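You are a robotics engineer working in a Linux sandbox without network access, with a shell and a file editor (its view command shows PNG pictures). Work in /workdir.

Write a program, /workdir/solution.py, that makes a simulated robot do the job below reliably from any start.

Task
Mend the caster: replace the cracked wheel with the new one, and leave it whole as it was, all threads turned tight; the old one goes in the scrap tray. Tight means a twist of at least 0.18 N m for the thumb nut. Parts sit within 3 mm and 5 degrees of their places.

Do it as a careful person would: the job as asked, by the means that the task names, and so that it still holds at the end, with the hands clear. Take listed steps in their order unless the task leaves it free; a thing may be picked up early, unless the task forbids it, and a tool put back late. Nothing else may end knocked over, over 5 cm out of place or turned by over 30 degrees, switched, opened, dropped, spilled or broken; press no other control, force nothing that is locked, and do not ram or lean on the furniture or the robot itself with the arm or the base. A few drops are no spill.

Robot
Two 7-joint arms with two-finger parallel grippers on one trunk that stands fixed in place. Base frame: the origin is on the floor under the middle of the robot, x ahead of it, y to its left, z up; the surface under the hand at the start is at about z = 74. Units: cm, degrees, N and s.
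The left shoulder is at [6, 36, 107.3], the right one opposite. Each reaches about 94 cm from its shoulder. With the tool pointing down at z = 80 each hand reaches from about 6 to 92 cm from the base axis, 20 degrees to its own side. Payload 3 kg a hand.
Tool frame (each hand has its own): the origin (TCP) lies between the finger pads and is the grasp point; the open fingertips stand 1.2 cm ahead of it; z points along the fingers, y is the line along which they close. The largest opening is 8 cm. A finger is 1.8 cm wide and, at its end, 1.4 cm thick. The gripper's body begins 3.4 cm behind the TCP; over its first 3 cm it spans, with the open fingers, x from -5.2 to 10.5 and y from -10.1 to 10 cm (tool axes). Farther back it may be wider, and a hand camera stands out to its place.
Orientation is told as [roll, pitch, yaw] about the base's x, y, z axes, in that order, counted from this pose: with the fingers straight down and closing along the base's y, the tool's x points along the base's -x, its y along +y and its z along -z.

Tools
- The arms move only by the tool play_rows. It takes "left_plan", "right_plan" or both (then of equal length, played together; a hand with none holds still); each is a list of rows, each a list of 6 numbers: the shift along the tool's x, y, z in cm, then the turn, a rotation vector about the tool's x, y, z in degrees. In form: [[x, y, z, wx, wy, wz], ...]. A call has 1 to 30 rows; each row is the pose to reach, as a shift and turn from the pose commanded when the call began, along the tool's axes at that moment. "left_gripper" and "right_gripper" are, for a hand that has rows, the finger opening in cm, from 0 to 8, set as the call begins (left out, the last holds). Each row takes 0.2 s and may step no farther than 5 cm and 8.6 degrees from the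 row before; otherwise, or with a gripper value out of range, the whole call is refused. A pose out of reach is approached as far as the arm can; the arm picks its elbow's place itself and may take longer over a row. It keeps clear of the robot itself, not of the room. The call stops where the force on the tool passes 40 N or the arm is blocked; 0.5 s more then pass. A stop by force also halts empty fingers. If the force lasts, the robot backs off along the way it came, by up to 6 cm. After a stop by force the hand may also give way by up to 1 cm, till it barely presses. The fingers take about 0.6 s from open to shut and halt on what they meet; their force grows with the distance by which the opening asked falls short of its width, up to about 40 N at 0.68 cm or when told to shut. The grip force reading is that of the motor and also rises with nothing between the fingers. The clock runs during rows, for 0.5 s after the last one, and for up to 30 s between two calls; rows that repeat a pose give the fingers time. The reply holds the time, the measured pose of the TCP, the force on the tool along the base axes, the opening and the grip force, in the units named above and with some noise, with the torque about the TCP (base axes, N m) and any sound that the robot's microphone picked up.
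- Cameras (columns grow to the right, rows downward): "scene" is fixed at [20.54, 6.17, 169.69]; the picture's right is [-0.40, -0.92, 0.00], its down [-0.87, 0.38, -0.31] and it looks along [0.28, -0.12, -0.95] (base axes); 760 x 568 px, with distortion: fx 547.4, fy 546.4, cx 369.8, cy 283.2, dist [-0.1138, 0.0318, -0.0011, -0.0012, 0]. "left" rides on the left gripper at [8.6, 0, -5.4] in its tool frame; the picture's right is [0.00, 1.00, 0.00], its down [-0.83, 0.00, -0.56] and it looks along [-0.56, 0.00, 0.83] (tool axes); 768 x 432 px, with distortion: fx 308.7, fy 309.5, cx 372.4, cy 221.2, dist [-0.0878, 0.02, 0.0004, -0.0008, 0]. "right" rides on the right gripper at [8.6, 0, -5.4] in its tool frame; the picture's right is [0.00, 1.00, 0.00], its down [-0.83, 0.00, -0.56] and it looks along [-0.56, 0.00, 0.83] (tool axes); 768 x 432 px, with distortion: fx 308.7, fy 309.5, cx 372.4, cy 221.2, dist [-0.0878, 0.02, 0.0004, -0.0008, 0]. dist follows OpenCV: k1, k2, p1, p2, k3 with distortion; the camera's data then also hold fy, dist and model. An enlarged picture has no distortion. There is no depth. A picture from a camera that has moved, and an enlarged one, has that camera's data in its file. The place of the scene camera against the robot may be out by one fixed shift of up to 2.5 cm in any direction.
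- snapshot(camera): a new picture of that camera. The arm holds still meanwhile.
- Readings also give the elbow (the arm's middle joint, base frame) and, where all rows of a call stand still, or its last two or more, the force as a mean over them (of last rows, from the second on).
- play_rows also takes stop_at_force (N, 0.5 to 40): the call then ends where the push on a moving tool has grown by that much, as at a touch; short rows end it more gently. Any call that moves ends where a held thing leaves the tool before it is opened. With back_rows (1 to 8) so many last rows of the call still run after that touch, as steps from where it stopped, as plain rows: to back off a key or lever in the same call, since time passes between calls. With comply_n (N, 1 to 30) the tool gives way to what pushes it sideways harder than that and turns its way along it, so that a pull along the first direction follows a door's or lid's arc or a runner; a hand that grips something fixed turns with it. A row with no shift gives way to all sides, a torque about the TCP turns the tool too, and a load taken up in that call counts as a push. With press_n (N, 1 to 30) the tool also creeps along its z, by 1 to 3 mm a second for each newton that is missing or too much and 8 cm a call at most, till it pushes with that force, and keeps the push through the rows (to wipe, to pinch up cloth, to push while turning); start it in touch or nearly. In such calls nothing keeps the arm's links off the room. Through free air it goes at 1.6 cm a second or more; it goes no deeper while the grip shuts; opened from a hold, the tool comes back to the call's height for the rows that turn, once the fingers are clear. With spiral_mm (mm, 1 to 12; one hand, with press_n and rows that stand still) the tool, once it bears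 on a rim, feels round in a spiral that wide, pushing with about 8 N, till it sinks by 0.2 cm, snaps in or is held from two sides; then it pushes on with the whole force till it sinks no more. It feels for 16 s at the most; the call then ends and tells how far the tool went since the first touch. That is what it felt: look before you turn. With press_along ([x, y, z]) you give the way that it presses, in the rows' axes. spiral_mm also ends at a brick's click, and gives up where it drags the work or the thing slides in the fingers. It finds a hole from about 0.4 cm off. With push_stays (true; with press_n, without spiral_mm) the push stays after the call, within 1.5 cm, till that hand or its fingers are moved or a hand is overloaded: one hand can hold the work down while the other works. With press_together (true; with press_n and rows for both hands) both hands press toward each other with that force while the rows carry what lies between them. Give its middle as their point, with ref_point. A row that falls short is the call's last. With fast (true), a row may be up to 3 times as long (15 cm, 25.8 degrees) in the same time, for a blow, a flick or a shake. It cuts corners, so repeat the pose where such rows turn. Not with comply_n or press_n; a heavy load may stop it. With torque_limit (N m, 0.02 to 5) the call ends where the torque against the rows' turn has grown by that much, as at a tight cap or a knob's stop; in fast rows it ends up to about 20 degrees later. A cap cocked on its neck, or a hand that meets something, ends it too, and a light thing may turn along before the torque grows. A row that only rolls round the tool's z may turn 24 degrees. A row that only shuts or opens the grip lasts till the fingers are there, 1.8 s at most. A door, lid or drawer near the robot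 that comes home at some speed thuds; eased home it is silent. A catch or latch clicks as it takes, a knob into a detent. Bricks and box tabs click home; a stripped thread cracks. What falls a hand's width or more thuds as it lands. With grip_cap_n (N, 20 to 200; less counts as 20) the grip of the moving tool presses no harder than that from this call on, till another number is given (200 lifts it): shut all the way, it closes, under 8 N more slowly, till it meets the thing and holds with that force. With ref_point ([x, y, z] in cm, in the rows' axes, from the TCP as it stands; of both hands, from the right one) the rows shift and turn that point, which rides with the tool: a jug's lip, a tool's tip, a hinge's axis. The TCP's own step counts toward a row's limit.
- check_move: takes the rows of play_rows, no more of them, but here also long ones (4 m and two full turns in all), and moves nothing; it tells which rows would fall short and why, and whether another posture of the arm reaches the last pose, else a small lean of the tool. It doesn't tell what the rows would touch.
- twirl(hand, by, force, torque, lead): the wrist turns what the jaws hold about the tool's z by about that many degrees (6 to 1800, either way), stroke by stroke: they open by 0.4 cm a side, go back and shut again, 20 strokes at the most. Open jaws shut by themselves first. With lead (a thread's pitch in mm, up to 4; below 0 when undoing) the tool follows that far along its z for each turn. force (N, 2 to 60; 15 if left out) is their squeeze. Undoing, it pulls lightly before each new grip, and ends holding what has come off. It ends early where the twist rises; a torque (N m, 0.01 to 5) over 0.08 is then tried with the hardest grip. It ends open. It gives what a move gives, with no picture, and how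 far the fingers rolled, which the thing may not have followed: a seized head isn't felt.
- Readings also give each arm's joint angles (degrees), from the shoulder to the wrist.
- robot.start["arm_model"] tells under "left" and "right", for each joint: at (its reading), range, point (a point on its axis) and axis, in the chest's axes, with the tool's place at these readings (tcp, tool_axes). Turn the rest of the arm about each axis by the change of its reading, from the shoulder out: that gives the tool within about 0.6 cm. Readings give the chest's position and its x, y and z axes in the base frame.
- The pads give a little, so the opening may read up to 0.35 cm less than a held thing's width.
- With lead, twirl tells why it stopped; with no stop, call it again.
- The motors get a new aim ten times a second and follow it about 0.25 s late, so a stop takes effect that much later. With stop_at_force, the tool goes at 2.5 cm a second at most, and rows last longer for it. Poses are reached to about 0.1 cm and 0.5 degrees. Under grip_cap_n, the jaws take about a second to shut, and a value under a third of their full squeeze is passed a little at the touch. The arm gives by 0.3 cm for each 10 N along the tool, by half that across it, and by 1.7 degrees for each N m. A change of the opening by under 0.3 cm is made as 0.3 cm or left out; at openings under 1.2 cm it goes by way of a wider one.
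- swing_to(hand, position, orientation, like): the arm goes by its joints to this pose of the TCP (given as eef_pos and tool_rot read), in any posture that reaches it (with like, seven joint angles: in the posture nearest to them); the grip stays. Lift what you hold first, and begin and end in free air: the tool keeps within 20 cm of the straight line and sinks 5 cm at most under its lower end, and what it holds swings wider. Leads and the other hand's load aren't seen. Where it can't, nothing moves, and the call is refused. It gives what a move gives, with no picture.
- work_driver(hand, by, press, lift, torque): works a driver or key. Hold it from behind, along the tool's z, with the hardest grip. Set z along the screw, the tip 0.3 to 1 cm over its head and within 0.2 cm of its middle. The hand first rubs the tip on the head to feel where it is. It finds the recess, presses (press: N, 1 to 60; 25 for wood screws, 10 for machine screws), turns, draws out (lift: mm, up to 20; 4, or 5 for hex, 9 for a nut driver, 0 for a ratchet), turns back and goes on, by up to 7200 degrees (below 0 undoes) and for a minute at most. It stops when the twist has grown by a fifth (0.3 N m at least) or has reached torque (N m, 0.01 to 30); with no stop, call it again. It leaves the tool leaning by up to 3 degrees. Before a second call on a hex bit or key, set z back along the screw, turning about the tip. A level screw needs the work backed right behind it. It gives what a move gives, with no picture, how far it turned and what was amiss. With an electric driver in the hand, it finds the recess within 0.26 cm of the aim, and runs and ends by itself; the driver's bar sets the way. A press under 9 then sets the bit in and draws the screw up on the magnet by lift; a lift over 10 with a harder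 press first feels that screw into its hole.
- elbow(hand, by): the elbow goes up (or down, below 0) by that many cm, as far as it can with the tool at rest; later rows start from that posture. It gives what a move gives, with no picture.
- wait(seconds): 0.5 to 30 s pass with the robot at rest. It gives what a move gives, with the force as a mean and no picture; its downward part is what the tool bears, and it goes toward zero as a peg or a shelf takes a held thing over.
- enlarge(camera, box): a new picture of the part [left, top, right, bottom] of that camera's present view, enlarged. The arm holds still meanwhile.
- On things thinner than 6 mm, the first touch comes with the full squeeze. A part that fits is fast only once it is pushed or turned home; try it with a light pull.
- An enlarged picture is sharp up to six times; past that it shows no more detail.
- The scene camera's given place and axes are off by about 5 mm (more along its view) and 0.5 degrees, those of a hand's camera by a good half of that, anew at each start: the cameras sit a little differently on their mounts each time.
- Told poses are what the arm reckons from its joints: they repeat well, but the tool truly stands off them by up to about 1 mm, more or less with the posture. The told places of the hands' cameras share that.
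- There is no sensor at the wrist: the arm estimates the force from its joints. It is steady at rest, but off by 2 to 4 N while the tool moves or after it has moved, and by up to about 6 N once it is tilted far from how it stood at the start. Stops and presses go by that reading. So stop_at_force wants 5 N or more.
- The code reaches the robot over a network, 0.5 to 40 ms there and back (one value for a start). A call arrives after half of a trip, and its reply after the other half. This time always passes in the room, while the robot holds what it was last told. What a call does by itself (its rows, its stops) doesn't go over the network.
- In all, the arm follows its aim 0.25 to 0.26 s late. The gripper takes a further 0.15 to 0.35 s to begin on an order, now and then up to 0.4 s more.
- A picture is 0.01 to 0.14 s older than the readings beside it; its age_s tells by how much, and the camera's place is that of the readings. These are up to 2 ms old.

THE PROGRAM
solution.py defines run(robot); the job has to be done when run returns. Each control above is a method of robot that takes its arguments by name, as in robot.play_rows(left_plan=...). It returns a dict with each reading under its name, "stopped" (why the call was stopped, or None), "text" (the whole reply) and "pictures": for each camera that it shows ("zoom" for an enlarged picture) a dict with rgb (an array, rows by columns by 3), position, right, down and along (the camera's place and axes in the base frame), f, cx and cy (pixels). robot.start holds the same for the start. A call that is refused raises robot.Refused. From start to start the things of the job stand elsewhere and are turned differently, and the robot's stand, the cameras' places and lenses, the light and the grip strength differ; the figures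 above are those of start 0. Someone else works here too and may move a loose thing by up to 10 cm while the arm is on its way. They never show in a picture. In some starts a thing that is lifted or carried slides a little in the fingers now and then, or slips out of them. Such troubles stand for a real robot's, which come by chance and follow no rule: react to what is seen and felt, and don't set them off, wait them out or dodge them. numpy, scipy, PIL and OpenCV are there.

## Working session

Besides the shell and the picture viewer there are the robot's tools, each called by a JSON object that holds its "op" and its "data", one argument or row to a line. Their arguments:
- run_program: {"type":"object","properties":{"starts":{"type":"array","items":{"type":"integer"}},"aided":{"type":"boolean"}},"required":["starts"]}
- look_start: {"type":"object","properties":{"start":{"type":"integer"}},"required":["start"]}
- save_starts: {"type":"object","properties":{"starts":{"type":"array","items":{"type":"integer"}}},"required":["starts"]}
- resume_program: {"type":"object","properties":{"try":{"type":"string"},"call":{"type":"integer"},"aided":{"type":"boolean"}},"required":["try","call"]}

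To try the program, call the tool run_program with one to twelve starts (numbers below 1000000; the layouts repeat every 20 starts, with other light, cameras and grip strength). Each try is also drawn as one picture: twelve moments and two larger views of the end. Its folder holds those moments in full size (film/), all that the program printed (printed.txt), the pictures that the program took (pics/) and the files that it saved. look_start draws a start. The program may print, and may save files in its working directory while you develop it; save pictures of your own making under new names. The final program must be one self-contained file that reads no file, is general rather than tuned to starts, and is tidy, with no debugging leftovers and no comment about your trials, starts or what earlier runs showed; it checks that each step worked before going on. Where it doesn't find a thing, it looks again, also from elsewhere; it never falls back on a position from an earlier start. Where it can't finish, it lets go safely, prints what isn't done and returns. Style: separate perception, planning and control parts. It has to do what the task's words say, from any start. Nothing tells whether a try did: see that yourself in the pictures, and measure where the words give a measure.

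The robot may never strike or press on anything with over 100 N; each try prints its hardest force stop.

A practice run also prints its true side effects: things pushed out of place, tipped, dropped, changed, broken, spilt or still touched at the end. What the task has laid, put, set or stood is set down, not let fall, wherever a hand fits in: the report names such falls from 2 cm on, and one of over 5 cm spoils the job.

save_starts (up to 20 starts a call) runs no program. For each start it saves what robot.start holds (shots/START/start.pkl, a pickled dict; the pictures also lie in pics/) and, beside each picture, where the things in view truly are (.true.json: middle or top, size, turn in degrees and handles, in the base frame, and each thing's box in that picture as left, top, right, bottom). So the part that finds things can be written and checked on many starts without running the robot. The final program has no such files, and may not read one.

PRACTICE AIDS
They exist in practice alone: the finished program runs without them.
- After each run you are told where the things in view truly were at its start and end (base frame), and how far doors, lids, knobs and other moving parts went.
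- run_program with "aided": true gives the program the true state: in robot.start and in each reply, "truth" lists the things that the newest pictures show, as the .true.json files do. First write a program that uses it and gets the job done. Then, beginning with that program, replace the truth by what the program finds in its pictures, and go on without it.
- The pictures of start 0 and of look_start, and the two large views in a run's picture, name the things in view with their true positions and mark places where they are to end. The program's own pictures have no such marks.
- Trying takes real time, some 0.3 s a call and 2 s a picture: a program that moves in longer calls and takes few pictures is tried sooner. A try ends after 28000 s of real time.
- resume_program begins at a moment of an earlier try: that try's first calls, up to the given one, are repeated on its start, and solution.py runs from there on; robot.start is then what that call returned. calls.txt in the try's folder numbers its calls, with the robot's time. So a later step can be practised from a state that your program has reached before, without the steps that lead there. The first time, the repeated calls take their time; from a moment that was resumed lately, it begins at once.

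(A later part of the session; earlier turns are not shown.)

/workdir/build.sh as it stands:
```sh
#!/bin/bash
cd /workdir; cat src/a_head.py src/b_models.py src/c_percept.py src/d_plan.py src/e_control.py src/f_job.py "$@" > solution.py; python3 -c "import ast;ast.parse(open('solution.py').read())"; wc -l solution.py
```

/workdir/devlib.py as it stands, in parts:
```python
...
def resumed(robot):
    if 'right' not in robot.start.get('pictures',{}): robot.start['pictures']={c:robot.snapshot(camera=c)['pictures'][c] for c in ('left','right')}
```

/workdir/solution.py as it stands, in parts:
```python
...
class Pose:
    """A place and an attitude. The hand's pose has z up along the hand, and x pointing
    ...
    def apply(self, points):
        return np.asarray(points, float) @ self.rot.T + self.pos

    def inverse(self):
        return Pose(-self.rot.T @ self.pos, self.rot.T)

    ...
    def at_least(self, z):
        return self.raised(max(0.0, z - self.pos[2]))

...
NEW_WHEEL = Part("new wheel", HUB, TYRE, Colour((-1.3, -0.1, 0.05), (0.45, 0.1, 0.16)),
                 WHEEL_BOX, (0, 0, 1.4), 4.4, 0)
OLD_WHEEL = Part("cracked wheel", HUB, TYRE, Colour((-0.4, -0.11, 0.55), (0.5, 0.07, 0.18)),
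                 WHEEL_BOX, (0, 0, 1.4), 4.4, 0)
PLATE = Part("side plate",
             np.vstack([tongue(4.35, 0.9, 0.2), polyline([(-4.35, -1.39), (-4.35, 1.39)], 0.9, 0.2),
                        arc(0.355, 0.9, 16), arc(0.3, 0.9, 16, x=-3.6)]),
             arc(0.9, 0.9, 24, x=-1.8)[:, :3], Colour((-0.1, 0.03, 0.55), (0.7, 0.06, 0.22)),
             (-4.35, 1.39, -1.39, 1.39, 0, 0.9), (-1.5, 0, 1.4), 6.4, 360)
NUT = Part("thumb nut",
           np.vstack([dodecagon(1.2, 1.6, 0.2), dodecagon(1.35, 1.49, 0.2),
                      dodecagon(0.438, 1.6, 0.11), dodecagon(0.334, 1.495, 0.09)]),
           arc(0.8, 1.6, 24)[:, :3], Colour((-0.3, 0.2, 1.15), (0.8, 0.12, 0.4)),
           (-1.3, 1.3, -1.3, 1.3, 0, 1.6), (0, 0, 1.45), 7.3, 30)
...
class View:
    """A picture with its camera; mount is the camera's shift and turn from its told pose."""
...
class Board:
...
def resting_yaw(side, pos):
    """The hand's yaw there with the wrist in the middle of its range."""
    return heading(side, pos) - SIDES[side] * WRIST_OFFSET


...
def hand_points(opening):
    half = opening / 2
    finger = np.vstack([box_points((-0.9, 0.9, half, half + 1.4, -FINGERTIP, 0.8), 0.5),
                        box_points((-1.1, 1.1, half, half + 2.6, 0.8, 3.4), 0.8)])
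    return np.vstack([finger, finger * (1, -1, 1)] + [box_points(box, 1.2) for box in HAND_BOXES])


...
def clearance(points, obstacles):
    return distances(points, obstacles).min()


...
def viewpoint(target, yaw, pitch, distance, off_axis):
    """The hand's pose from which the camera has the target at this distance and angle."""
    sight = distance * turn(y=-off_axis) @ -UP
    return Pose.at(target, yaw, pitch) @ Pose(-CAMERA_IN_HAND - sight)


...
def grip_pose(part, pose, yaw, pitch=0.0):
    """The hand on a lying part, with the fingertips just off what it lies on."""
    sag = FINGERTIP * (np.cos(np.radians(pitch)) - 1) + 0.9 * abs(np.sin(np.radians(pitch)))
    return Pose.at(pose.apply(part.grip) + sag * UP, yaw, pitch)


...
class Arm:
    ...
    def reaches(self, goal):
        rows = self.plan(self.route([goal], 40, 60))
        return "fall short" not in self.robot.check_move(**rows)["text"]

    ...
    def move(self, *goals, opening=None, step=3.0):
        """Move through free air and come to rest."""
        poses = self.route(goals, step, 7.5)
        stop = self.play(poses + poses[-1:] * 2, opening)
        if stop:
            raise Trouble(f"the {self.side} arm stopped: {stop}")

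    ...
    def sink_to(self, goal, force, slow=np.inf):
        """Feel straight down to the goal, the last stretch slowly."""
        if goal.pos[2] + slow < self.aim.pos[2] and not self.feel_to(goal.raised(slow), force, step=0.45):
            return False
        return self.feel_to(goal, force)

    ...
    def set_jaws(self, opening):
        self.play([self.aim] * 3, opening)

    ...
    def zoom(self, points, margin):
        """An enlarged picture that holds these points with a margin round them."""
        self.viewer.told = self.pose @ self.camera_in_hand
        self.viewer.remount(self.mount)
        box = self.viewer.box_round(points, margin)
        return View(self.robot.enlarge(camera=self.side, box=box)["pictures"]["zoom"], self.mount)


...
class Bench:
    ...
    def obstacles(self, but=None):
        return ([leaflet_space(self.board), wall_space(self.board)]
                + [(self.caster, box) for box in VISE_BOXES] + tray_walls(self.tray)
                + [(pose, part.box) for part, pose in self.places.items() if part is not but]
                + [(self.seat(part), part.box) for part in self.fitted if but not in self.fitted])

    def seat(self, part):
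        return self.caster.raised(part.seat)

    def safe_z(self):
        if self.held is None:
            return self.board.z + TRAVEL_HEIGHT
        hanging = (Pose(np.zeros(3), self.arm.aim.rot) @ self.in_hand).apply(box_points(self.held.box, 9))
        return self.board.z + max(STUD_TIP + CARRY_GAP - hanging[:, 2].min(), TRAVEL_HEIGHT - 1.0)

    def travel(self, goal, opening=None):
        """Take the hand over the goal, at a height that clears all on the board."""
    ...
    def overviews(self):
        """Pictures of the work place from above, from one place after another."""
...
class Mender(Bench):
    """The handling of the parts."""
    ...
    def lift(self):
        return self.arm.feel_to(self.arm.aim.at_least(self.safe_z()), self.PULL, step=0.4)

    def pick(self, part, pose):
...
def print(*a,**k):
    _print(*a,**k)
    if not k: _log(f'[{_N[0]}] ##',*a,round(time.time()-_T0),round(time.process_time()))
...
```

```bash
cd /workdir && cat devlog.py devlib.py e10.py ed.py js.py vv.py && cat dev.py && ./build.sh devlog.py && cp -r src src_v2
```

```text
# ---- development logging ----
import pickle, functools
np.set_printoptions(suppress=True,linewidth=220,precision=2)
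_LOG=open('log.txt','w'); _J=open('joints.txt','w'); _N=[0]; _VIEWS=[]
import time
_T0=time.time()
def _log(*a): print(*a,file=_LOG,flush=True)
def _f(x):
    if isinstance(x,Pose): return f"P({x.pos} y{x.yaw:.1f} t{x.tilt:.1f})"
    if isinstance(x,Fit): return f"Fit({_f(x.pose)} s{x.support:.2f})"
    if isinstance(x,Part): return x.name
    if isinstance(x,Arm): return x.side
    if isinstance(x,View): return f"V{getattr(x,'n','?')}"
    if isinstance(x,Board): return f"B({_f(x.pose)} {x.colour})"
    if isinstance(x,(list,tuple)): return '['+', '.join(_f(y) for y in x[:6])+']'
    if isinstance(x,np.ndarray): return str(x) if x.size<7 else 'arr'
    if isinstance(x,float): return f"{x:.2f}"
    if callable(x): return getattr(x,'__name__','')
    return str(x)[:110]
def _wrap(owner,name,pre=False,extra=None):
    fn=owner[name] if isinstance(owner,dict) else getattr(owner,name)
    @functools.wraps(fn)
    def w(*a,**k):
        args=' '.join(_f(x) for x in a[:4] if not isinstance(x,(Bench,Board)))
        if pre: _log(f'[{_N[0]}] >',name,args)
        r=fn(*a,**k)
        if not pre: _log(f'[{_N[0]}]    ',name,args,'->',_f(r),extra(a,r) if extra else '')
        return r
    if isinstance(owner,dict): owner[name]=w
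    else: setattr(owner,name,w)
def _st(a,r):
    A=a[0]; return f"| at {_f(A.pose)} F{A.reading('force')} w{A.opening} g{A.reading('grip_force')} {str(A.reply['stopped'])[:70]} {A.reply.get('fingers rolled','')} {'HEARD' if 'heard' in A.reply['text'] else ''}"
for n in ('find_board','find_tray','find_vise','fit_vise','find_spots','fit_held','fit_caster','calibrate'): _wrap(globals(),n)
_wrap(globals(),'looks_like',extra=lambda a,r: np.median(a[0].colours(a[3].pose.apply(a[2].skin)),axis=0)-a[1].colour)
for n in ('sink_to','feel_round','set_jaws','twirl'): _wrap(Arm,n,extra=_st)
_wrap(Mender,'lift',extra=lambda a,r:_st([a[0].arm],r))
_wrap(Bench,'see_held',extra=lambda a,r:'in hand '+_f(a[0].in_hand))
_wrap(Mender,'wring'); _wrap(Arm,'untwist',extra=lambda a,r:_st(a,r)+str(a[0].reading('joint angles'))); _wrap(Mender,'pull_off'); _wrap(globals(),'plan_carry')
for n in ('pick','set_down','fit_on','bring','locate','search'): _wrap(Mender,n,pre=True)
_vi=View.__init__
def _vinit(s,p,m):
    _vi(s,p,m); s.n=len(_VIEWS); _VIEWS.append(1)
    q={k:v for k,v in p.items() if k!='rgb'}; q['jpg']=cv2.imencode('.jpg',p['rgb'][:,:,::-1],[1,96])[1].tobytes(); q['mount']=m; q['call']=_N[0]
    with open('views.pkl','ab') as f: pickle.dump(q,f)
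View.__init__=_vinit
class _R:
    def __init__(s,r): s.r=r; s.start=r.start; s.Refused=r.Refused
    def __getattr__(s,n):
        def c(**k):
            _N[0]+=1; r=getattr(s.r,n)(**k)
            if 'heard' in r['text'] or 'left the tool' in r['text']: _log(f'[{_N[0]}] !!',r.get('stopped'),[l for l in r['text'].split('\n') if 'heard' in l],r.get('right_eef_pos'))
            if 'right_elbow' in r: print(_N[0],n,r['right_eef_pos'],r['right_elbow'],r['right_joint angles'],r['left_elbow'],r['left_joint angles'],r['right_torque'][2],str(r['stopped'])[:50],file=_J,flush=True)
            return r
        return c
_run=run; _print=print
def print(*a,**k):
    _print(*a,**k)
    if not k: _log(f'[{_N[0]}] ##',*a,round(time.time()-_T0),round(time.process_time()))
def run(robot): _run(_R(robot))
np.set_printoptions(suppress=True,linewidth=220,precision=2)
def short(t): return ' | '.join(l for l in t.split('\n') if not l.startswith(('left_','chest','right_elbow','right joints','right_joint','time_s')))
def truth(b,*names):
    r=b.arm.robot.snapshot(camera='right')
    return [(t['name'],t['centre'],t['yaw'],t['tilt']) for n in names for t in r['truth'] if t['name']==n and 'centre' in t]
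def resumed(robot):
    if 'right' not in robot.start.get('pictures',{}): robot.start['pictures']={c:robot.snapshot(camera=c)['pictures'][c] for c in ('left','right')}
def run(robot):
    resumed(robot)
    b=Mender(robot); A=b.right
    def st(l): print(l,A.pose.pos,round(A.pose.yaw),A.reading('elbow'),A.reading('joint angles'),A.reply['stopped'],A.reply['time_s'])
    st('start')
    print(robot.start['arm_model']['right'] if 'arm_model' in robot.start else '')
    A.move(A.aim.raised(3)); st('up')
    for by in (3,3,10,10):
        A.note(robot.elbow(hand='right',by=by)); st(f'elbow {by}'); print(short(A.reply['text'])[-200:])
    p=A.aim.pos
    for y in (120,170,-170,120,60,0,-40,0,60): A.move(Pose.at(p,y)); st('yaw')
H,M,P,D,C,J=[f'/workdir/src/{n}.py' for n in 'a_head b_models c_percept d_plan e_control f_job'.split()]
def sub(fn,a,b):
    s=open(fn).read(); assert s.count(a)==1,(fn,a,s.count(a)); open(fn,'w').write(s.replace(a,b))
def between(fn,a,b,new):
    s=open(fn).read(); i=s.index(a); j=s.index(b,i); open(fn,'w').write(s[:i]+new+s[j:])
import sys,re,numpy as np,glob
for d in sys.argv[1:]:
    R=[]
    for l in open(d+'/joints.txt'):
        a=[eval(x) for x in re.findall(r'\[[^\]]*\]',l)[:5]]; R.append([int(l.split()[0])]+a[0]+a[1]+a[2]+a[3]+a[4])
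    R=np.array(R); i=R[:,5].argmin()
    print(d,'min elbow y',R[i,5],'call',R[i,0],'hand',R[i,1:4],'max|j3|',np.abs(R[:,9]).max(),'min hand y',R[:,2].min(),'left elbow ymax',R[:,15].max(),'untwists',open(d+'/log.txt').read().count('untwist'))
import sys,pickle,cv2,numpy as np
def views(d):
    out=[]
    with open(d+'/views.pkl','rb') as f:
        while True:
            try: out.append(pickle.load(f))
            except EOFError: return out
def pic(q):
    p=dict(q); p['rgb']=cv2.imdecode(np.frombuffer(q['jpg'],np.uint8),1)[:,:,::-1].copy(); return p
if __name__=='__main__':
    from dev import sheet
    V=views(sys.argv[1]); ims=[]
    for n in sys.argv[2:]:
        im=np.clip(255*(pic(V[int(n)])['rgb'][:,:,::-1]/255.)**0.7,0,255).astype(np.uint8).copy(); cv2.putText(im,'V'+n,(4,22),0,0.8,(0,255,255),2); ims.append(im)
    sheet(ims,min(3,len(ims)),440)
import pickle,time,json,sys
def load(*names):
    g={}
    exec(''.join(open(f'/workdir/src/{n}.py').read() for n in names),sys.modules['__main__'].__dict__)
import numpy as np, cv2
np.set_printoptions(suppress=True,linewidth=220,precision=2)
def draw(v,E,reach=2,label=''):
    M=sys.modules['__main__']
    im=np.clip(255*(v.rgb[:,:,::-1]/255.)**0.7,0,255).astype(np.uint8).copy()
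    if E is not None:
        ok=M.match(v,E,reach)[0]
        for i,q in enumerate(v.project(E[:,:3])):
            if np.all(np.abs(q)<5000): cv2.circle(im,(int(q[0]*16),int(q[1]*16)),28,(0,255,0) if ok[i] else (0,0,255),-1,cv2.LINE_AA,4)
    cv2.putText(im,label,(4,18),0,0.6,(0,255,255),2)
    return im
def sheet(ims,cols,W=512,fn='/workdir/tmp/a.png'):
    ims=[cv2.resize(i,(W,int(i.shape[0]*W/i.shape[1])),interpolation=cv2.INTER_AREA) for i in ims]
    h=max(i.shape[0] for i in ims)
    ims=[np.pad(i,((0,h-i.shape[0]),(0,0),(0,0))) for i in ims]
    while len(ims)%cols: ims.append(ims[0]*0)
    cv2.imwrite(fn,np.vstack([np.hstack(ims[i:i+cols]) for i in range(0,len(ims),cols)]))
def T(tr,n):
    r=[t for t in tr if t['name']==n and 'centre' in t]
    return r[0] if r else None
def start_truth(s):
    return sum([json.load(open(f'/workdir/shots/{s%20}/pics/000_{c}.true.json'))['things'] for c in ('scene','left','right')],[])
1404 solution.py
```

{"op": "run_program", "data": {
  "starts": [86,94,82,83,95,92]
}}

```text
start 86: the program ran to its end; ended at 846 s after 289 calls; force stops 0; side effects: none; picture: runs/026_start86/film.png
truly, at the start (base frame, cm): caster vise middle [73.1, -3.3, 79.0], turned -46.0 degrees; new wheel middle [75.4, -28.7, 75.8], turned -122.0 degrees; side plate middle [74.9, -7.9, 81.8], turned -46.0 degrees; thumb nut middle [75.9, -9.0, 83.0], turned -46.0 degrees; cracked wheel middle [75.9, -8.9, 80.2], turned -46.0 degrees; scrap tray top [65.9, 25.7, 75.3], turned -90.0 degrees; scrap tray middle [65.9, 25.7, 76.0], turned -90.0 degrees; caster work board middle [74.9, 0.7, 74.4], turned -90.0 degrees
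truly, at the end (base frame, cm): caster vise middle [73.1, -3.3, 79.0], turned -46.0 degrees; new wheel middle [75.9, -9.0, 80.2], turned -33.0 degrees; side plate middle [74.8, -7.9, 81.8], turned -46.0 degrees; thumb nut middle [75.9, -9.0, 83.0], turned 27.0 degrees; cracked wheel middle [65.6, 25.9, 76.2], turned -139.0 degrees; scrap tray top [65.9, 25.7, 75.3], turned -90.0 degrees
Done: find the caster, the tray and the new wheel.
Done: take off the thumb nut.
Done: take off the side plate.
Done: put the cracked wheel in the tray.
Trouble: the jaws missed the new wheel.
Done: fit the new wheel.
Done: fit the side plate.
Done: fit and tighten the thumb nut.

start 94: the program ran to its end; ended at 887 s after 297 calls; force stops 0; side effects: none; picture: runs/026_start94/film.png
truly, at the start (base frame, cm): caster vise middle [71.5, 0.6, 79.0], turned -104.0 degrees; new wheel middle [65.0, -27.7, 75.8], turned 178.0 degrees; side plate middle [68.6, -3.4, 81.8], turned -104.0 degrees; thumb nut middle [68.2, -4.8, 83.0], turned -104.0 degrees; cracked wheel middle [68.2, -4.8, 80.2], turned -104.0 degrees; scrap tray top [56.2, 25.8, 75.3], turned -89.0 degrees; scrap tray middle [56.2, 25.8, 76.0], turned -89.0 degrees; caster work board middle [65.6, 0.9, 74.4], turned -89.0 degrees
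truly, at the end (base frame, cm): caster vise middle [71.3, 0.3, 79.0], turned -105.0 degrees; new wheel middle [67.8, -5.0, 80.2], turned -164.0 degrees; side plate middle [68.2, -3.6, 81.8], turned -106.0 degrees; thumb nut middle [67.8, -5.1, 83.0], turned 26.0 degrees; cracked wheel middle [56.0, 25.9, 76.2], turned -163.0 degrees; scrap tray top [56.2, 25.8, 75.3], turned -89.0 degrees
Done: find the caster, the tray and the new wheel.
Done: take off the thumb nut.
Done: take off the side plate.
Done: put the cracked wheel in the tray.
Done: fit the new wheel.
Trouble: the jaws missed the side plate.
Done: fit the side plate.
Done: fit and tighten the thumb nut.

start 82: the program ran to its end; ended at 928 s after 298 calls; force stops 0; side effects: none; picture: runs/026_start82/film.png
truly, at the start (base frame, cm): caster vise middle [56.3, 0.1, 79.0], turned -107.0 degrees; new wheel middle [62.6, -20.1, 75.8], turned 173.0 degrees; side plate middle [53.2, -3.7, 81.8], turned -107.0 degrees; thumb nut middle [52.8, -5.2, 83.0], turned -107.0 degrees; cracked wheel middle [52.8, -5.1, 80.2], turned -107.0 degrees; scrap tray top [53.4, 18.7, 75.3], turned -13.0 degrees; scrap tray middle [53.4, 18.7, 76.0], turned -13.0 degrees; caster work board middle [56.0, 7.1, 74.4], turned -90.0 degrees; caster leaflet middle [87.7, 15.7, 87.3], turned -94.0 degrees
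truly, at the end (base frame, cm): caster vise middle [56.2, -0.1, 79.0], turned -108.0 degrees; new wheel middle [52.5, -5.2, 80.2], turned -159.0 degrees; side plate middle [53.0, -3.9, 81.8], turned -108.0 degrees; thumb nut middle [52.5, -5.2, 83.0], turned -150.0 degrees; cracked wheel middle [53.5, 18.5, 76.2], turned -91.0 degrees; scrap tray top [53.4, 18.7, 75.3], turned -13.0 degrees
Done: find the caster, the tray and the new wheel.
Done: take off the thumb nut.
Trouble: the side plate did not come up with the hand.
Done: take off the side plate.
Done: put the cracked wheel in the tray.
Done: fit the new wheel.
Trouble: the side plate did not come up with the hand.
Trouble: the jaws missed the side plate.
Done: fit the side plate.
Done: fit and tighten the thumb nut.

start 83: the program ran to its end; ended at 803 s after 234 calls; force stops 0; side effects: none; picture: runs/026_start83/film.png
truly, at the start (base frame, cm): caster vise middle [53.9, 6.5, 79.0], turned -132.0 degrees; new wheel middle [52.3, -19.0, 75.8], turned 70.0 degrees; side plate middle [49.4, 4.4, 81.8], turned -132.0 degrees; thumb nut middle [48.4, 3.3, 83.0], turned -132.0 degrees; cracked wheel middle [48.4, 3.3, 80.2], turned -132.0 degrees; scrap tray top [41.0, 32.1, 75.3], turned -90.0 degrees; caster work board middle [50.1, 7.1, 74.4], turned -90.0 degrees; scrap tray middle [41.0, 32.1, 76.0], turned -90.0 degrees; caster leaflet middle [82.4, 5.9, 87.3], turned -93.0 degrees
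truly, at the end (base frame, cm): caster vise middle [53.7, 6.3, 79.0], turned -133.0 degrees; new wheel middle [48.1, 3.2, 80.2], turned 52.0 degrees; side plate middle [49.2, 4.2, 81.8], turned -133.0 degrees; thumb nut middle [48.1, 3.2, 83.0], turned -118.0 degrees; cracked wheel middle [41.0, 31.8, 76.2], turned -98.0 degrees; scrap tray top [41.0, 32.1, 75.3], turned -90.0 degrees; scrap tray middle [41.0, 32.1, 76.0], turned -90.0 degrees
Done: find the caster, the tray and the new wheel.
Done: take off the thumb nut.
Done: take off the side plate.
Done: put the cracked wheel in the tray.
Done: fit the new wheel.
Done: fit the side plate.
Done: fit and tighten the thumb nut.

start 95: the program ran to its end; ended at 811 s after 240 calls; force stops 0; side effects: none; picture: runs/026_start95/film.png
truly, at the start (base frame, cm): caster vise middle [66.8, -5.9, 79.0], turned -64.0 degrees; new wheel middle [61.6, -31.1, 75.8], turned -61.0 degrees; side plate middle [67.1, -10.8, 81.8], turned -64.0 degrees; thumb nut middle [67.8, -12.2, 83.0], turned -64.0 degrees; cracked wheel middle [67.8, -12.1, 80.2], turned -64.0 degrees; scrap tray top [56.7, 21.0, 75.3], turned -91.0 degrees; scrap tray middle [56.7, 21.0, 76.0], turned -91.0 degrees; caster work board middle [65.2, -4.1, 74.4], turned -91.0 degrees
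truly, at the end (base frame, cm): caster vise middle [66.8, -6.0, 79.0], turned -64.0 degrees; new wheel middle [67.7, -12.3, 80.2], turned -1.0 degrees; side plate middle [67.1, -11.0, 81.8], turned -65.0 degrees; thumb nut middle [67.7, -12.3, 83.0], turned -176.0 degrees; cracked wheel middle [56.5, 20.9, 76.2], turned -62.0 degrees; scrap tray top [56.7, 21.0, 75.3], turned -91.0 degrees
Done: find the caster, the tray and the new wheel.
Done: take off the thumb nut.
Done: take off the side plate.
Done: put the cracked wheel in the tray.
Done: fit the new wheel.
Done: fit the side plate.
Done: fit and tighten the thumb nut.

start 92: the program ran to its end; ended at 719 s after 223 calls; force stops 0; side effects: none; picture: runs/026_start92/film.png
truly, at the start (base frame, cm): caster vise middle [55.6, 5.8, 79.0], turned -66.0 degrees; new wheel middle [66.8, -14.5, 75.8], turned -10.0 degrees; side plate middle [55.7, 0.9, 81.8], turned -66.0 degrees; thumb nut middle [56.3, -0.5, 83.0], turned -66.0 degrees; cracked wheel middle [56.3, -0.4, 80.2], turned -66.0 degrees; scrap tray top [46.8, 28.0, 75.3], turned -90.0 degrees; scrap tray middle [46.8, 28.0, 76.0], turned -90.0 degrees; caster work board middle [56.0, 3.0, 74.4], turned -90.0 degrees; caster leaflet middle [87.5, 15.8, 87.3], turned -93.0 degrees
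truly, at the end (base frame, cm): caster vise middle [55.6, 5.8, 79.0], turned -66.0 degrees; new wheel middle [56.3, -0.6, 80.2], turned 69.0 degrees; side plate middle [55.7, 0.8, 81.8], turned -67.0 degrees; thumb nut middle [56.3, -0.6, 83.0], turned -115.0 degrees; cracked wheel middle [47.0, 27.9, 76.2], turned -52.0 degrees; scrap tray top [46.8, 28.0, 75.3], turned -90.0 degrees
Done: find the caster, the tray and the new wheel.
Done: take off the thumb nut.
Done: take off the side plate.
Done: put the cracked wheel in the tray.
Done: fit the new wheel.
Done: fit the side plate.
Done: fit and tighten the thumb nut.
```

```bash
cd /workdir && python3 js.py runs/026_* && for s in 86 94 82; do echo == $s; grep -n -B7 -A7 'Trouble' runs/026_start$s/log.txt | cut -c1-230; done
```

```text
runs/026_start82 min elbow y -39.41 call 42.0 hand [52.62 -5.04 96.99] max|j3| 73.5 min hand y -28.53 left elbow ymax 35.31 untwists 2
runs/026_start83 min elbow y -41.6 call 234.0 hand [ 48.1  -27.98 112.05] max|j3| 54.1 min hand y -27.98 left elbow ymax 32.91 untwists 2
runs/026_start86 min elbow y -38.81 call 116.0 hand [ 47.77 -27.92 112.03] max|j3| 38.5 min hand y -31.37 left elbow ymax 37.31 untwists 0
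runs/026_start92 min elbow y -36.3 call 55.0 hand [56.28 -0.45 96.98] max|j3| 62.6 min hand y -28.0 left elbow ymax 35.92 untwists 2
runs/026_start94 min elbow y -38.29 call 121.0 hand [ 47.91 -28.05 111.93] max|j3| 49.5 min hand y -28.05 left elbow ymax 37.31 untwists 2
runs/026_start95 min elbow y -38.91 call 66.0 hand [ 67.72 -12.19  85.64] max|j3| 52.3 min hand y -31.13 left elbow ymax 35.11 untwists 2
== 86
88-[160] ## Done: put the cracked wheel in the tray. 616 16
89-[160] > bring new wheel is_seated fit_on
90-[160] > locate new wheel right
91-[165]     looks_like V35 new wheel Fit(P([ 75.44 -28.72  75.05] y0.0 t0.0) s1.00) -> True [-1.23 -0.13  0.05]
92-[165] > pick new wheel P([ 75.44 -28.72  75.05] y0.0 t0.0)
93-[169]     sink_to right P([ 75.44 -28.72  76.45] y55.0 t0.0) 9.00 -> True | at P([ 75.42 -28.67  76.39] y55.0 t0.1) F[0.2, -0.4, -0.3] w6.46 g0.1 None  
94-[170]     set_jaws right 0 -> None | at P([ 75.43 -28.68  76.4 ] y55.0 t0.1) F[0.2, -0.4, -0.3] w0.0 g28.3 None  
95:[170] ## Trouble: the jaws missed the new wheel. 640 16
96-[171]     set_jaws right 5.70 -> None | at P([ 75.43 -28.68  76.4 ] y55.0 t0.1) F[0.1, -0.4, -0.5] w5.73 g0.2 None  
97-[173]     lift  -> True | at P([ 75.38 -28.7   86.6 ] y55.0 t0.1) F[-0.4, -0.6, -0.6] w5.73 g0.1 None  
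98-[173] > locate new wheel right
99-[176]     looks_like V36 new wheel Fit(P([ 76.91 -28.36  75.06] y0.0 t0.0) s0.01) -> False [ 0.02  0.01 -0.01]
100-[179]     looks_like V37 new wheel Fit(P([ 73.69 -29.91  75.61] y0.0 t0.0) s0.08) -> False [0.05 0.01 0.03]
101-[179] > search new wheel right
102-[184]     find_tray V38 -> P([66.12 25.   75.06] y0.0 t0.0) 
== 94
120-[191] ## Done: fit the new wheel. 716 20
121-[191] > bring side plate is_seated fit_on
122-[191] > locate side plate right
123-[194]     looks_like V43 side plate Fit(P([56.95 -7.53 75.03] y-149.1 t0.0) s1.00) -> True [-0.34  0.03  0.53]
124-[194] > pick side plate P([56.95 -7.53 75.03] y-149.1 t0.0)
125-[198]     sink_to right P([58.24 -6.76 76.43] y30.9 t0.0) 9.00 -> True | at P([58.27 -6.77 76.42] y30.9 t0.1) F[-0.2, 0.2, -0.7] w4.81 g0.0 None  
126-[199]     set_jaws right 0 -> None | at P([58.27 -6.77 76.41] y30.9 t0.1) F[-0.1, 0.2, -0.6] w0.0 g26.8 None  
127:[199] ## Trouble: the jaws missed the side plate. 733 21
128-[200]     set_jaws right 3.98 -> None | at P([58.27 -6.77 76.41] y30.9 t0.1) F[-0.1, 0.2, -0.5] w4.0 g0.0 None  
129-[202]     lift  -> True | at P([58.24 -6.75 86.62] y30.9 t0.1) F[-0.6, -0.6, -1.5] w4.0 g0.1 None  
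130-[202] > locate side plate right
131-[205]     looks_like V44 side plate Fit(P([58.8  -6.44 74.42] y-53.2 t0.0) s0.09) -> False [ 0.12 -0.    0.03]
132-[208]     looks_like V45 side plate Fit(P([59.6  -6.06 74.43] y-52.7 t0.0) s0.12) -> False [ 0.08 -0.    0.  ]
133-[208] > search side plate right
134-[212]     find_tray V46 -> P([56.62 25.12 75.01] y0.0 t0.0) 
== 82
41-[87] > locate side plate right
42-[89]     looks_like V19 side plate Fit(P([52.61 -5.05 81.42] y-107.1 t0.0) s0.88) -> True [0.23 0.   0.42]
43-[89] > pick side plate P([52.61 -5.05 81.42] y-107.1 t0.0)
44-[93]     sink_to right P([53.05 -3.61 82.82] y72.9 t0.0) 9.00 -> True | at P([53.06 -3.6  82.78] y73.1 t0.1) F[0.3, -0.5, -0.1] w4.82 g0.1 None  
45-[94]     set_jaws right 0 -> None | at P([53.07 -3.6  82.79] y73.1 t0.1) F[0.4, -0.6, -0.1] w2.75 g31.9 None  
46-[95] !! stopped in row 7 (right hand): the held thing left the tool; the commanded pose is now the measured one [] [53.05, -3.61, 85.04]
47-[95]     lift  -> False | at P([53.05 -3.61 85.04] y73.1 t0.1) F[1.8, -0.4, -2.2] w0.0 g25.4 stopped in row 7 (right hand): the held thing left the tool; the comma  
48:[95] ## Trouble: the side plate did not come up with the hand. 512 10
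49-[96]     set_jaws right 3.98 -> None | at P([53.05 -3.6  85.04] y73.1 t0.1) F[1.9, -0.3, -2.3] w4.0 g0.1 None  
50-[97]     lift  -> True | at P([53.06 -3.62 86.68] y73.1 t0.1) F[1.4, 0.0, -1.8] w4.0 g0.0 None  
51-[97] > locate side plate right
52-[99]     looks_like V20 side plate Fit(P([52.55 -5.07 81.42] y-107.8 t0.0) s0.89) -> True [ 0.27 -0.    0.42]
53-[99] > pick side plate P([52.55 -5.07 81.42] y-107.8 t0.0)
54-[103]     sink_to right P([53.01 -3.65 82.82] y72.2 t0.0) 9.00 -> True | at P([53.04 -3.65 82.88] y72.1 t0.2) F[0.7, -0.9, -1.5] w4.8 g0.0 None  
55-[104]     set_jaws right 0 -> None | at P([53.02 -3.62 82.79] y72.1 t0.2) F[1.1, -0.8, -1.1] w2.75 g32.1 None  
--
111-[160] > locate side plate right
112-[163]     looks_like V34 side plate Fit(P([ 52.86 -20.29  75.04] y-151.8 t0.0) s1.00) -> True [-0.08  0.02  0.51]
113-[163] > pick side plate P([ 52.86 -20.29  75.04] y-151.8 t0.0)
114-[167]     sink_to right P([ 54.18 -19.58  76.44] y28.2 t0.0) 9.00 -> True | at P([ 54.09 -19.56  76.46] y28.1 t0.3) F[2.2, 0.2, 0.2] w4.82 g0.1 None  
115-[168]     set_jaws right 0 -> None | at P([ 54.08 -19.56  76.45] y28.1 t0.3) F[2.1, 0.3, 0.5] w2.73 g32.3 None  
116-[169] !! stopped in row 14 (right hand): the held thing left the tool; the commanded pose is now the measured one [] [54.1, -19.53, 81.67]
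117-[169]     lift  -> False | at P([ 54.1  -19.53  81.67] y28.1 t0.3) F[0.1, 0.3, -1.4] w0.0 g24.9 stopped in row 14 (right hand): the held thing left the tool; the comm  
118:[169] ## Trouble: the side plate did not come up with the hand. 729 17
119-[170]     set_jaws right 3.98 -> None | at P([ 54.1  -19.54  81.65] y28.1 t0.3) F[0.4, 0.4, -1.4] w4.0 g0.1 None  
120-[171]     lift  -> True | at P([ 54.07 -19.54  86.62] y28.1 t0.3) F[1.7, -0.2, -2.8] w4.0 g0.1 None  
121-[171] > locate side plate right
122-[173]     looks_like V35 side plate Fit(P([52.52 -5.11 82.29] y-99.2 t0.0) s0.32) -> False [-0.95 -0.    0.38]
123-[173] > search side plate right
124-[176]     find_tray V36 -> P([53.23 18.73 75.04] y-12.8 t0.0) 
125-[176]     find_vise V36 -> [56.24  1.99 75.04] 
126-[177]     fit_vise V37 [56.24  1.99 75.04] -> Fit(P([52.62 -4.92 75.04] y-107.4 t0.0) s0.76) 
127-[177]     find_spots V36 side plate -> [[ 53.75 -18.5   75.04], [54.   -2.5  75.04]] 
128-[180]     looks_like V38 side plate Fit(P([ 52.07 -19.26  75.05] y-166.1 t0.0) s1.00) -> True [-0.01  0.02  0.51]
129-[180] > pick side plate P([ 52.07 -19.26  75.05] y-166.1 t0.0)
130-[184]     sink_to right P([ 53.53 -18.9   76.45] y13.9 t0.0) 9.00 -> True | at P([ 53.58 -18.88  76.45] y13.6 t0.3) F[-0.9, -0.7, -1.4] w4.8 g0.2 None  
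131-[185]     set_jaws right 0 -> None | at P([ 53.57 -18.88  76.45] y14.0 t0.3) F[-0.7, -0.6, -1.5] w0.0 g25.2 None  
132:[185] ## Trouble: the jaws missed the side plate. 763 19
133-[186]     set_jaws right 3.98 -> None | at P([ 53.57 -18.88  76.45] y14.0 t0.3) F[-0.6, -0.6, -1.6] w4.0 g0.1 None  
134-[188]     lift  -> True | at P([ 53.52 -18.91  86.65] y14.0 t0.3) F[2.0, -0.5, -2.4] w4.0 g0.0 None  
135-[188] > locate side plate right
136-[191]     looks_like V39 side plate Fit(P([ 53.83 -17.94  75.74] y101.7 t0.0) s0.04) -> False [0.24 0.01 0.  ]
137-[194]     looks_like V40 side plate Fit(P([ 54.67 -17.32  74.44] y108.6 t0.0) s0.07) -> False [ 0.17 -0.   -0.02]
138-[194] > search side plate right
139-[197]     find_tray V41 -> P([53.25 18.69 75.04] y-12.5 t0.0) 
```

```bash
cd /workdir && for f in runs/*/printed.txt; do d=$(dirname $f); t=$(grep -h -E '^Trouble|^Stopped|could not' $f | cut -c1-70 | sed 's/Trouble: the //' | uniq -c | tr -s ' ' | tr '\n' ';'); [ -n "$t" ] && echo "$d $t"; done | cut -c1-330; ls runs | wc -l
```

```text
runs/015_start6  1 right arm stopped: stopped in row 6 (right hand): the hel; 1 thumb nut did not come up with the hand.; 1 thumb nut sits askew in the jaws.;
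runs/016_start21  1 fingers met something by the new wheel.;
runs/016_start23  6 right arm stopped: out of reach.; 2 cracked wheel did not come up with the hand.; 1 right arm stopped: out of reach.; 1 right arm stopped: stopped in row 8 (right hand): the hel; 1 Stopped: the cracked wheel did not get to its place. Not done: put the;
runs/016_start24  1 Stopped: the thumb nut does not get tight. Not done: fit and tighten t;
runs/016_start25  10 right arm stopped: out of reach.; 1 Stopped: the cracked wheel did not get to its place. Not done: put the;
runs/016_start29  1 right arm stopped: stopped in row 6 (right hand): the hel; 9 cracked wheel is not to be found.; 1 Stopped: the cracked wheel did not get to its place. Not done: put the;
runs/016_start34  1 thumb nut does not come off.; 1 thumb nut has left its stud.;
runs/021_start43  1 new wheel did not come up with the hand.; 1 The hand could not be drawn back: the right arm stopped: stopped in ro;
runs/021_start44  1 thumb nut did not come up with the hand.; 1 jaws missed the thumb nut.; 1 Stopped: the thumb nut does not get tight. Not done: fit and tighten t;
runs/021_start52  1 jaws missed the side plate.;
runs/021_start55  1 thumb nut did not come up with the hand.;
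runs/021_start56  1 right arm stopped: stopped in row 3 (right hand): the hel;
runs/021_start59  1 The hand could not be drawn back: the right arm stopped: stopped in ro;
runs/025_start62  1 fingers met something by the new wheel.;
runs/025_start64  1 right arm stopped: stopped in row 20 (right hand): the he;
runs/025_start79  1 cracked wheel sits askew in the jaws.;
runs/026_start82  2 side plate did not come up with the hand.; 1 jaws missed the side plate.;
runs/026_start86  1 jaws missed the new wheel.;
runs/026_start94  1 jaws missed the side plate.;
67
```

```bash
cd /workdir && cat > e11.py <<'EOF'
import pickle
VARIANT=int('@V@')
def setup(robot):
    resumed(robot)
    b=Mender(robot); b.arm=b.right
    b.board=Board(Pose.at([59.25,-11.97,75.04],0.5),np.array([4.48,0.13,-0.17]))
    b.right.mount=np.array([-0.08,0.18,-0.11,-0.24,0.17,-0.25])
    b.caster=Pose.at([55.72,-18.16,75.04],-100); b.tray=Pose.at([50.4,12.5,75.04],0)
    b.places={NUT:Pose.at([54.54,-24.61,75.04],10.4),PLATE:Pose.at([64.7,-25.21,75.04],-54.4),NEW_WHEEL:Pose.at([72.47,-13.25,75.04],0)}
    b.fitted=[OLD_WHEEL]
    return b
PICS=[]
_vi=View.__init__
def _vinit(s,p,m):
    _vi(s,p,m); q={k:v for k,v in p.items() if k!='rgb'}; q['jpg']=cv2.imencode('.jpg',p['rgb'][:,:,::-1],[1,96])[1].tobytes(); q['mount']=m; s.q=q
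View.__init__=_vinit
def views_round(b,point):
    views=[]
    for swing in (-135,-81,-27,27,81,135):
        hand=viewpoint(point,resting_yaw(b.arm.side,point)+swing,0,28,38)
        if clearance(hand.apply(hand_points(8)),b.obstacles())>0.5 and b.arm.reaches(hand):
            b.travel(hand,8); views.append(b.arm.zoom(point[None],7.5))
    return views
def take(b,part,yaw=None,pitch=0,width=None):
    pose=b.seat(part) if part in b.fitted else b.places[part]
    if yaw is None: b.pick(part,pose); return
    hand=grip_pose(part,pose,yaw,pitch); b.span=width or part.width
    b.travel(hand,b.span+2); b.arm.sink_to(hand,9,slow=2); b.arm.set_jaws(0)
    b.held,b.in_hand=part,b.arm.pose.inverse()@pose; b.places.pop(part,None); b.lift()
def drop(b,xy,yaw,pitch=0,z=None):
    hand=Pose.at([*xy[:2],b.safe_z() if z is None else b.board.z+z],yaw,pitch)
    b.travel(hand); b.arm.move(hand); b.arm.set_jaws(8); b.held=None; b.arm.robot.wait(seconds=1.5); b.arm.move(b.arm.aim.at_least(b.safe_z()+2))
def run(robot):
    b=setup(robot); rng=np.random.default_rng(VARIANT)
    for part in (OLD_WHEEL,NEW_WHEEL,PLATE,NUT):
        try:
            if VARIANT==0:
                if part is OLD_WHEEL: take(b,part); drop(b,b.tray.pos+[0,-5.2,0],60,0,5.5)
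                if part is NEW_WHEEL: take(b,part,60,-25); drop(b,[66,5],60,55,4.2)
                if part is PLATE: take(b,part,35.6,-25,5.74); drop(b,[62,-34],35.6,55,3.5)
                if part is NUT: take(b,part,25.4,-25); drop(b,[51,-32],25.4,60,3.2)
            else:
                take(b,part)
                a=np.radians(rng.uniform(-130,130)); r=rng.uniform(0.8,2.6)
                at=b.caster.apply([r*np.cos(a),r*np.sin(a),0])
                drop(b,at,b.arm.aim.yaw,0 if part is not NUT or VARIANT%2 else 30)
        except Trouble as t: print('trouble',part.name,t); b.held=None; b.arm.set_jaws(8); b.lift()
    ov=next(b.overviews())
    tr={}
    for cam in ('right','scene'):
        for t in robot.snapshot(camera=cam)['truth']:
            if 'centre' in t: tr[t['name']]=t
    out=[]
    for part in (OLD_WHEEL,NEW_WHEEL,PLATE,NUT):
        t=tr.get(part.name)
        print(part.name,t and (t['centre'],t['yaw'],t['tilt']), t and b.caster.inverse().apply(t['centre']))
        if t and t['centre'][2]>70:
            point=np.r_[np.array(t['centre'][:2])+rng.normal(0,1,2),b.board.z+3]
            out.append((part.name,t,point,[v.q for v in views_round(b,point)]))
    pickle.dump((out,ov.q,tr),open('set.pkl','wb'))
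EOF
cat > mk.sh <<'EOF'
#!/bin/bash
# mk.sh script variant
sed "s/@V@/$2/" $1 > tmp/cur.py; ./build.sh devlib.py "${@:3}" tmp/cur.py
EOF
chmod +x mk.sh; cp solution.py tmp/solution_026.py; ./mk.sh e11.py 0
```

```text
1410 solution.py
```

{"op": "resume_program", "data": {
  "try": "025_start64",
  "call": 107,
  "aided": true
}}

```text
start 64: the program ran to its end; ended at 564 s after 108 calls; force stops 0; side effects: none; picture: runs/027_start64/film.png
truly, at the start (base frame, cm): caster vise middle [58.7, -12.5, 79.0], turned -100.0 degrees; new wheel middle [72.5, -13.3, 75.8], turned -9.0 degrees; side plate middle [56.0, -16.7, 81.8], turned -100.0 degrees; thumb nut middle [55.8, -18.1, 83.0], turned -100.0 degrees; cracked wheel middle [55.8, -18.1, 80.2], turned -100.0 degrees; scrap tray top [50.6, 12.8, 75.3], turned -90.0 degrees; scrap tray middle [50.6, 12.8, 76.0], turned -90.0 degrees; caster work board middle [59.8, -12.1, 74.4], turned -90.0 degrees
truly, at the end (base frame, cm): caster vise middle [58.6, -12.6, 79.0], turned -101.0 degrees; new wheel middle [65.6, -0.3, 75.8], turned -13.0 degrees; side plate middle [63.9, -24.0, 75.3], turned -55.0 degrees; thumb nut middle [51.4, -28.1, 75.7], turned 65.0 degrees; cracked wheel middle [50.2, 8.0, 77.5], turned -124.0 degrees; scrap tray top [50.6, 12.8, 75.3], turned -90.0 degrees; caster work board middle [59.8, -12.1, 74.4], turned -90.0 degrees; caster leaflet middle [90.3, -10.4, 87.3], turned -93.0 degrees; scrap tray middle [50.6, 12.8, 76.0], turned -90.0 degrees
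trouble new wheel the right arm stopped: out of reach
trouble thumb nut the right arm stopped: stopped in row 5 (right hand): the held thing left the tool; the commanded pose is now the measured one
cracked wheel ([50.2, 8.0, 77.5], -124.0, 53) [-24.8   -9.98   2.46]
new wheel ([65.6, -0.3, 75.8], -13.0, 0) [-19.3    6.63   0.76]
side plate ([63.9, -24.0, 75.3], -55.0, 0) [4.33 9.07 0.26]
thumb nut ([51.4, -28.1, 75.7], 65.0, 180) [10.54 -2.53  0.66]
```

```bash
cd /workdir && ./mk.sh e11.py 1
```

```text
1410 solution.py
```

{"op": "resume_program", "data": {
  "try": "025_start64",
  "call": 107,
  "aided": true
}}

```text
start 64: the program ran to its end; ended at 567 s after 117 calls; force stops 0; side effects: none; picture: runs/028_start64/film.png
truly, at the start (base frame, cm): caster vise middle [58.7, -12.5, 79.0], turned -100.0 degrees; new wheel middle [72.5, -13.3, 75.8], turned -9.0 degrees; side plate middle [56.0, -16.7, 81.8], turned -100.0 degrees; thumb nut middle [55.8, -18.1, 83.0], turned -100.0 degrees; cracked wheel middle [55.8, -18.1, 80.2], turned -100.0 degrees; scrap tray top [50.6, 12.8, 75.3], turned -90.0 degrees; scrap tray middle [50.6, 12.8, 76.0], turned -90.0 degrees; caster work board middle [59.8, -12.1, 74.4], turned -90.0 degrees
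truly, at the end (base frame, cm): caster vise middle [58.6, -12.5, 79.0], turned -101.0 degrees; new wheel middle [45.8, -28.7, 75.8], turned -26.0 degrees; side plate middle [47.0, -23.7, 75.3], turned -55.0 degrees; thumb nut middle [54.4, -24.6, 75.7], turned -160.0 degrees; cracked wheel middle [57.3, -22.0, 77.1], turned 170.0 degrees; scrap tray top [50.6, 12.8, 75.3], turned -90.0 degrees; caster work board middle [59.8, -12.1, 74.4], turned -90.0 degrees; caster leaflet middle [90.3, -10.4, 87.3], turned -93.0 degrees; scrap tray middle [50.6, 12.8, 76.0], turned -90.0 degrees
trouble thumb nut the thumb nut did not come up with the hand
cracked wheel ([57.3, -22.0, 77.1], 170.0, 90) [3.51 2.22 2.06]
new wheel ([45.8, -28.7, 75.8], -26.0, 0) [12.1  -7.94  0.76]
side plate ([47.0, -23.7, 75.3], -55.0, 0) [ 6.97 -7.63  0.26]
thumb nut ([54.4, -24.6, 75.7], -160.0, 0) [ 6.57 -0.18  0.66]
```

```bash
cd /workdir && ./mk.sh e11.py 2
```

```text
1410 solution.py
```

{"op": "resume_program", "data": {
  "try": "025_start64",
  "call": 107,
  "aided": true
}}

```text
start 64: the program ran to its end; ended at 561 s after 115 calls; force stops 0; side effects: cracked wheel was dropped, not set down; picture: runs/029_start64/film.png
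truly, at the start (base frame, cm): caster vise middle [58.7, -12.5, 79.0], turned -100.0 degrees; new wheel middle [72.5, -13.3, 75.8], turned -9.0 degrees; side plate middle [56.0, -16.7, 81.8], turned -100.0 degrees; thumb nut middle [55.8, -18.1, 83.0], turned -100.0 degrees; cracked wheel middle [55.8, -18.1, 80.2], turned -100.0 degrees; scrap tray top [50.6, 12.8, 75.3], turned -90.0 degrees; scrap tray middle [50.6, 12.8, 76.0], turned -90.0 degrees; caster work board middle [59.8, -12.1, 74.4], turned -90.0 degrees
truly, at the end (base frame, cm): caster vise middle [58.6, -12.5, 79.0], turned -101.0 degrees; new wheel middle [60.5, -20.3, 75.8], turned 140.0 degrees; side plate middle [54.7, -21.2, 75.3], turned 33.0 degrees; thumb nut middle [54.6, -24.7, 75.7], turned -170.0 degrees; cracked wheel middle [44.7, -18.1, 75.8], turned 166.0 degrees; scrap tray top [50.6, 12.8, 75.3], turned -90.0 degrees; caster work board middle [59.8, -12.1, 74.4], turned -90.0 degrees; caster leaflet middle [90.3, -10.4, 87.3], turned -93.0 degrees; scrap tray middle [50.6, 12.8, 76.0], turned -90.0 degrees
trouble thumb nut the fingers met something by the thumb nut
cracked wheel ([44.7, -18.1, 75.8], 166.0, 0) [  1.85 -10.86   0.76]
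new wheel ([60.5, -20.3, 75.8], 140.0, 180) [1.28 5.08 0.76]
side plate ([54.7, -21.2, 75.3], 33.0, 180) [ 3.17 -0.48  0.26]
thumb nut ([54.6, -24.7, 75.7], -170.0, 0) [6.64 0.03 0.66]
```

```bash
cd /workdir && ./mk.sh e11.py 3
```

```text
1410 solution.py
```

{"op": "resume_program", "data": {
  "try": "025_start64",
  "call": 107,
  "aided": true
}}

```text
start 64: the program ran to its end; ended at 577 s after 123 calls; force stops 0; side effects: cracked wheel was dropped, not set down; picture: runs/030_start64/film.png
truly, at the start (base frame, cm): caster vise middle [58.7, -12.5, 79.0], turned -100.0 degrees; new wheel middle [72.5, -13.3, 75.8], turned -9.0 degrees; side plate middle [56.0, -16.7, 81.8], turned -100.0 degrees; thumb nut middle [55.8, -18.1, 83.0], turned -100.0 degrees; cracked wheel middle [55.8, -18.1, 80.2], turned -100.0 degrees; scrap tray top [50.6, 12.8, 75.3], turned -90.0 degrees; scrap tray middle [50.6, 12.8, 76.0], turned -90.0 degrees; caster work board middle [59.8, -12.1, 74.4], turned -90.0 degrees
truly, at the end (base frame, cm): caster vise middle [58.6, -12.5, 79.0], turned -101.0 degrees; new wheel middle [57.7, -22.3, 77.1], turned 67.0 degrees; side plate middle [48.7, -24.9, 75.3], turned 134.0 degrees; thumb nut middle [54.2, -20.1, 75.7], turned -74.0 degrees; cracked wheel middle [49.3, -17.4, 75.8], turned -53.0 degrees; scrap tray top [50.6, 12.8, 75.3], turned -90.0 degrees; caster work board middle [59.8, -12.1, 74.4], turned -90.0 degrees; caster leaflet middle [90.3, -10.4, 87.3], turned -93.0 degrees; scrap tray middle [50.6, 12.8, 76.0], turned -90.0 degrees
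cracked wheel ([49.3, -17.4, 75.8], -53.0, 180) [ 0.37 -6.45  0.76]
new wheel ([57.7, -22.3, 77.1], 67.0, 90) [3.73 2.67 2.06]
side plate ([48.7, -24.9, 75.3], 134.0, 0) [ 7.86 -5.74  0.26]
thumb nut ([54.2, -20.1, 75.7], -74.0, 0) [ 2.17 -1.16  0.66]
```

```bash
cd /workdir && ./mk.sh e11.py 4
```

```text
1410 solution.py
```

{"op": "resume_program", "data": {
  "try": "025_start64",
  "call": 107,
  "aided": true
}}

```text
start 64: the program ran to its end; ended at 559 s after 115 calls; force stops 0; side effects: cracked wheel was dropped, not set down; picture: runs/031_start64/film.png
truly, at the start (base frame, cm): caster vise middle [58.7, -12.5, 79.0], turned -100.0 degrees; new wheel middle [72.5, -13.3, 75.8], turned -9.0 degrees; side plate middle [56.0, -16.7, 81.8], turned -100.0 degrees; thumb nut middle [55.8, -18.1, 83.0], turned -100.0 degrees; cracked wheel middle [55.8, -18.1, 80.2], turned -100.0 degrees; scrap tray top [50.6, 12.8, 75.3], turned -90.0 degrees; scrap tray middle [50.6, 12.8, 76.0], turned -90.0 degrees; caster work board middle [59.8, -12.1, 74.4], turned -90.0 degrees
truly, at the end (base frame, cm): caster vise middle [58.7, -12.5, 79.0], turned -101.0 degrees; new wheel middle [60.0, -20.5, 76.9], turned 135.0 degrees; side plate middle [57.3, -24.3, 76.0], turned 79.0 degrees; thumb nut middle [54.5, -24.6, 75.7], turned -170.0 degrees; cracked wheel middle [62.7, -18.4, 76.6], turned 177.0 degrees; scrap tray top [50.6, 12.8, 75.3], turned -90.0 degrees; caster work board middle [59.8, -12.1, 74.4], turned -90.0 degrees; caster leaflet middle [90.3, -10.4, 87.3], turned -93.0 degrees; scrap tray middle [50.6, 12.8, 76.0], turned -90.0 degrees
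trouble thumb nut the fingers met something by the thumb nut
cracked wheel ([62.7, -18.4, 76.6], 177.0, 151) [-0.98  6.92  1.56]
new wheel ([60.0, -20.5, 76.9], 135.0, 132) [1.56 4.62 1.86]
side plate ([57.3, -24.3, 76.0], 79.0, 147) [5.77 2.62 0.96]
thumb nut ([54.5, -24.6, 75.7], -170.0, 0) [ 6.55 -0.08  0.66]
```

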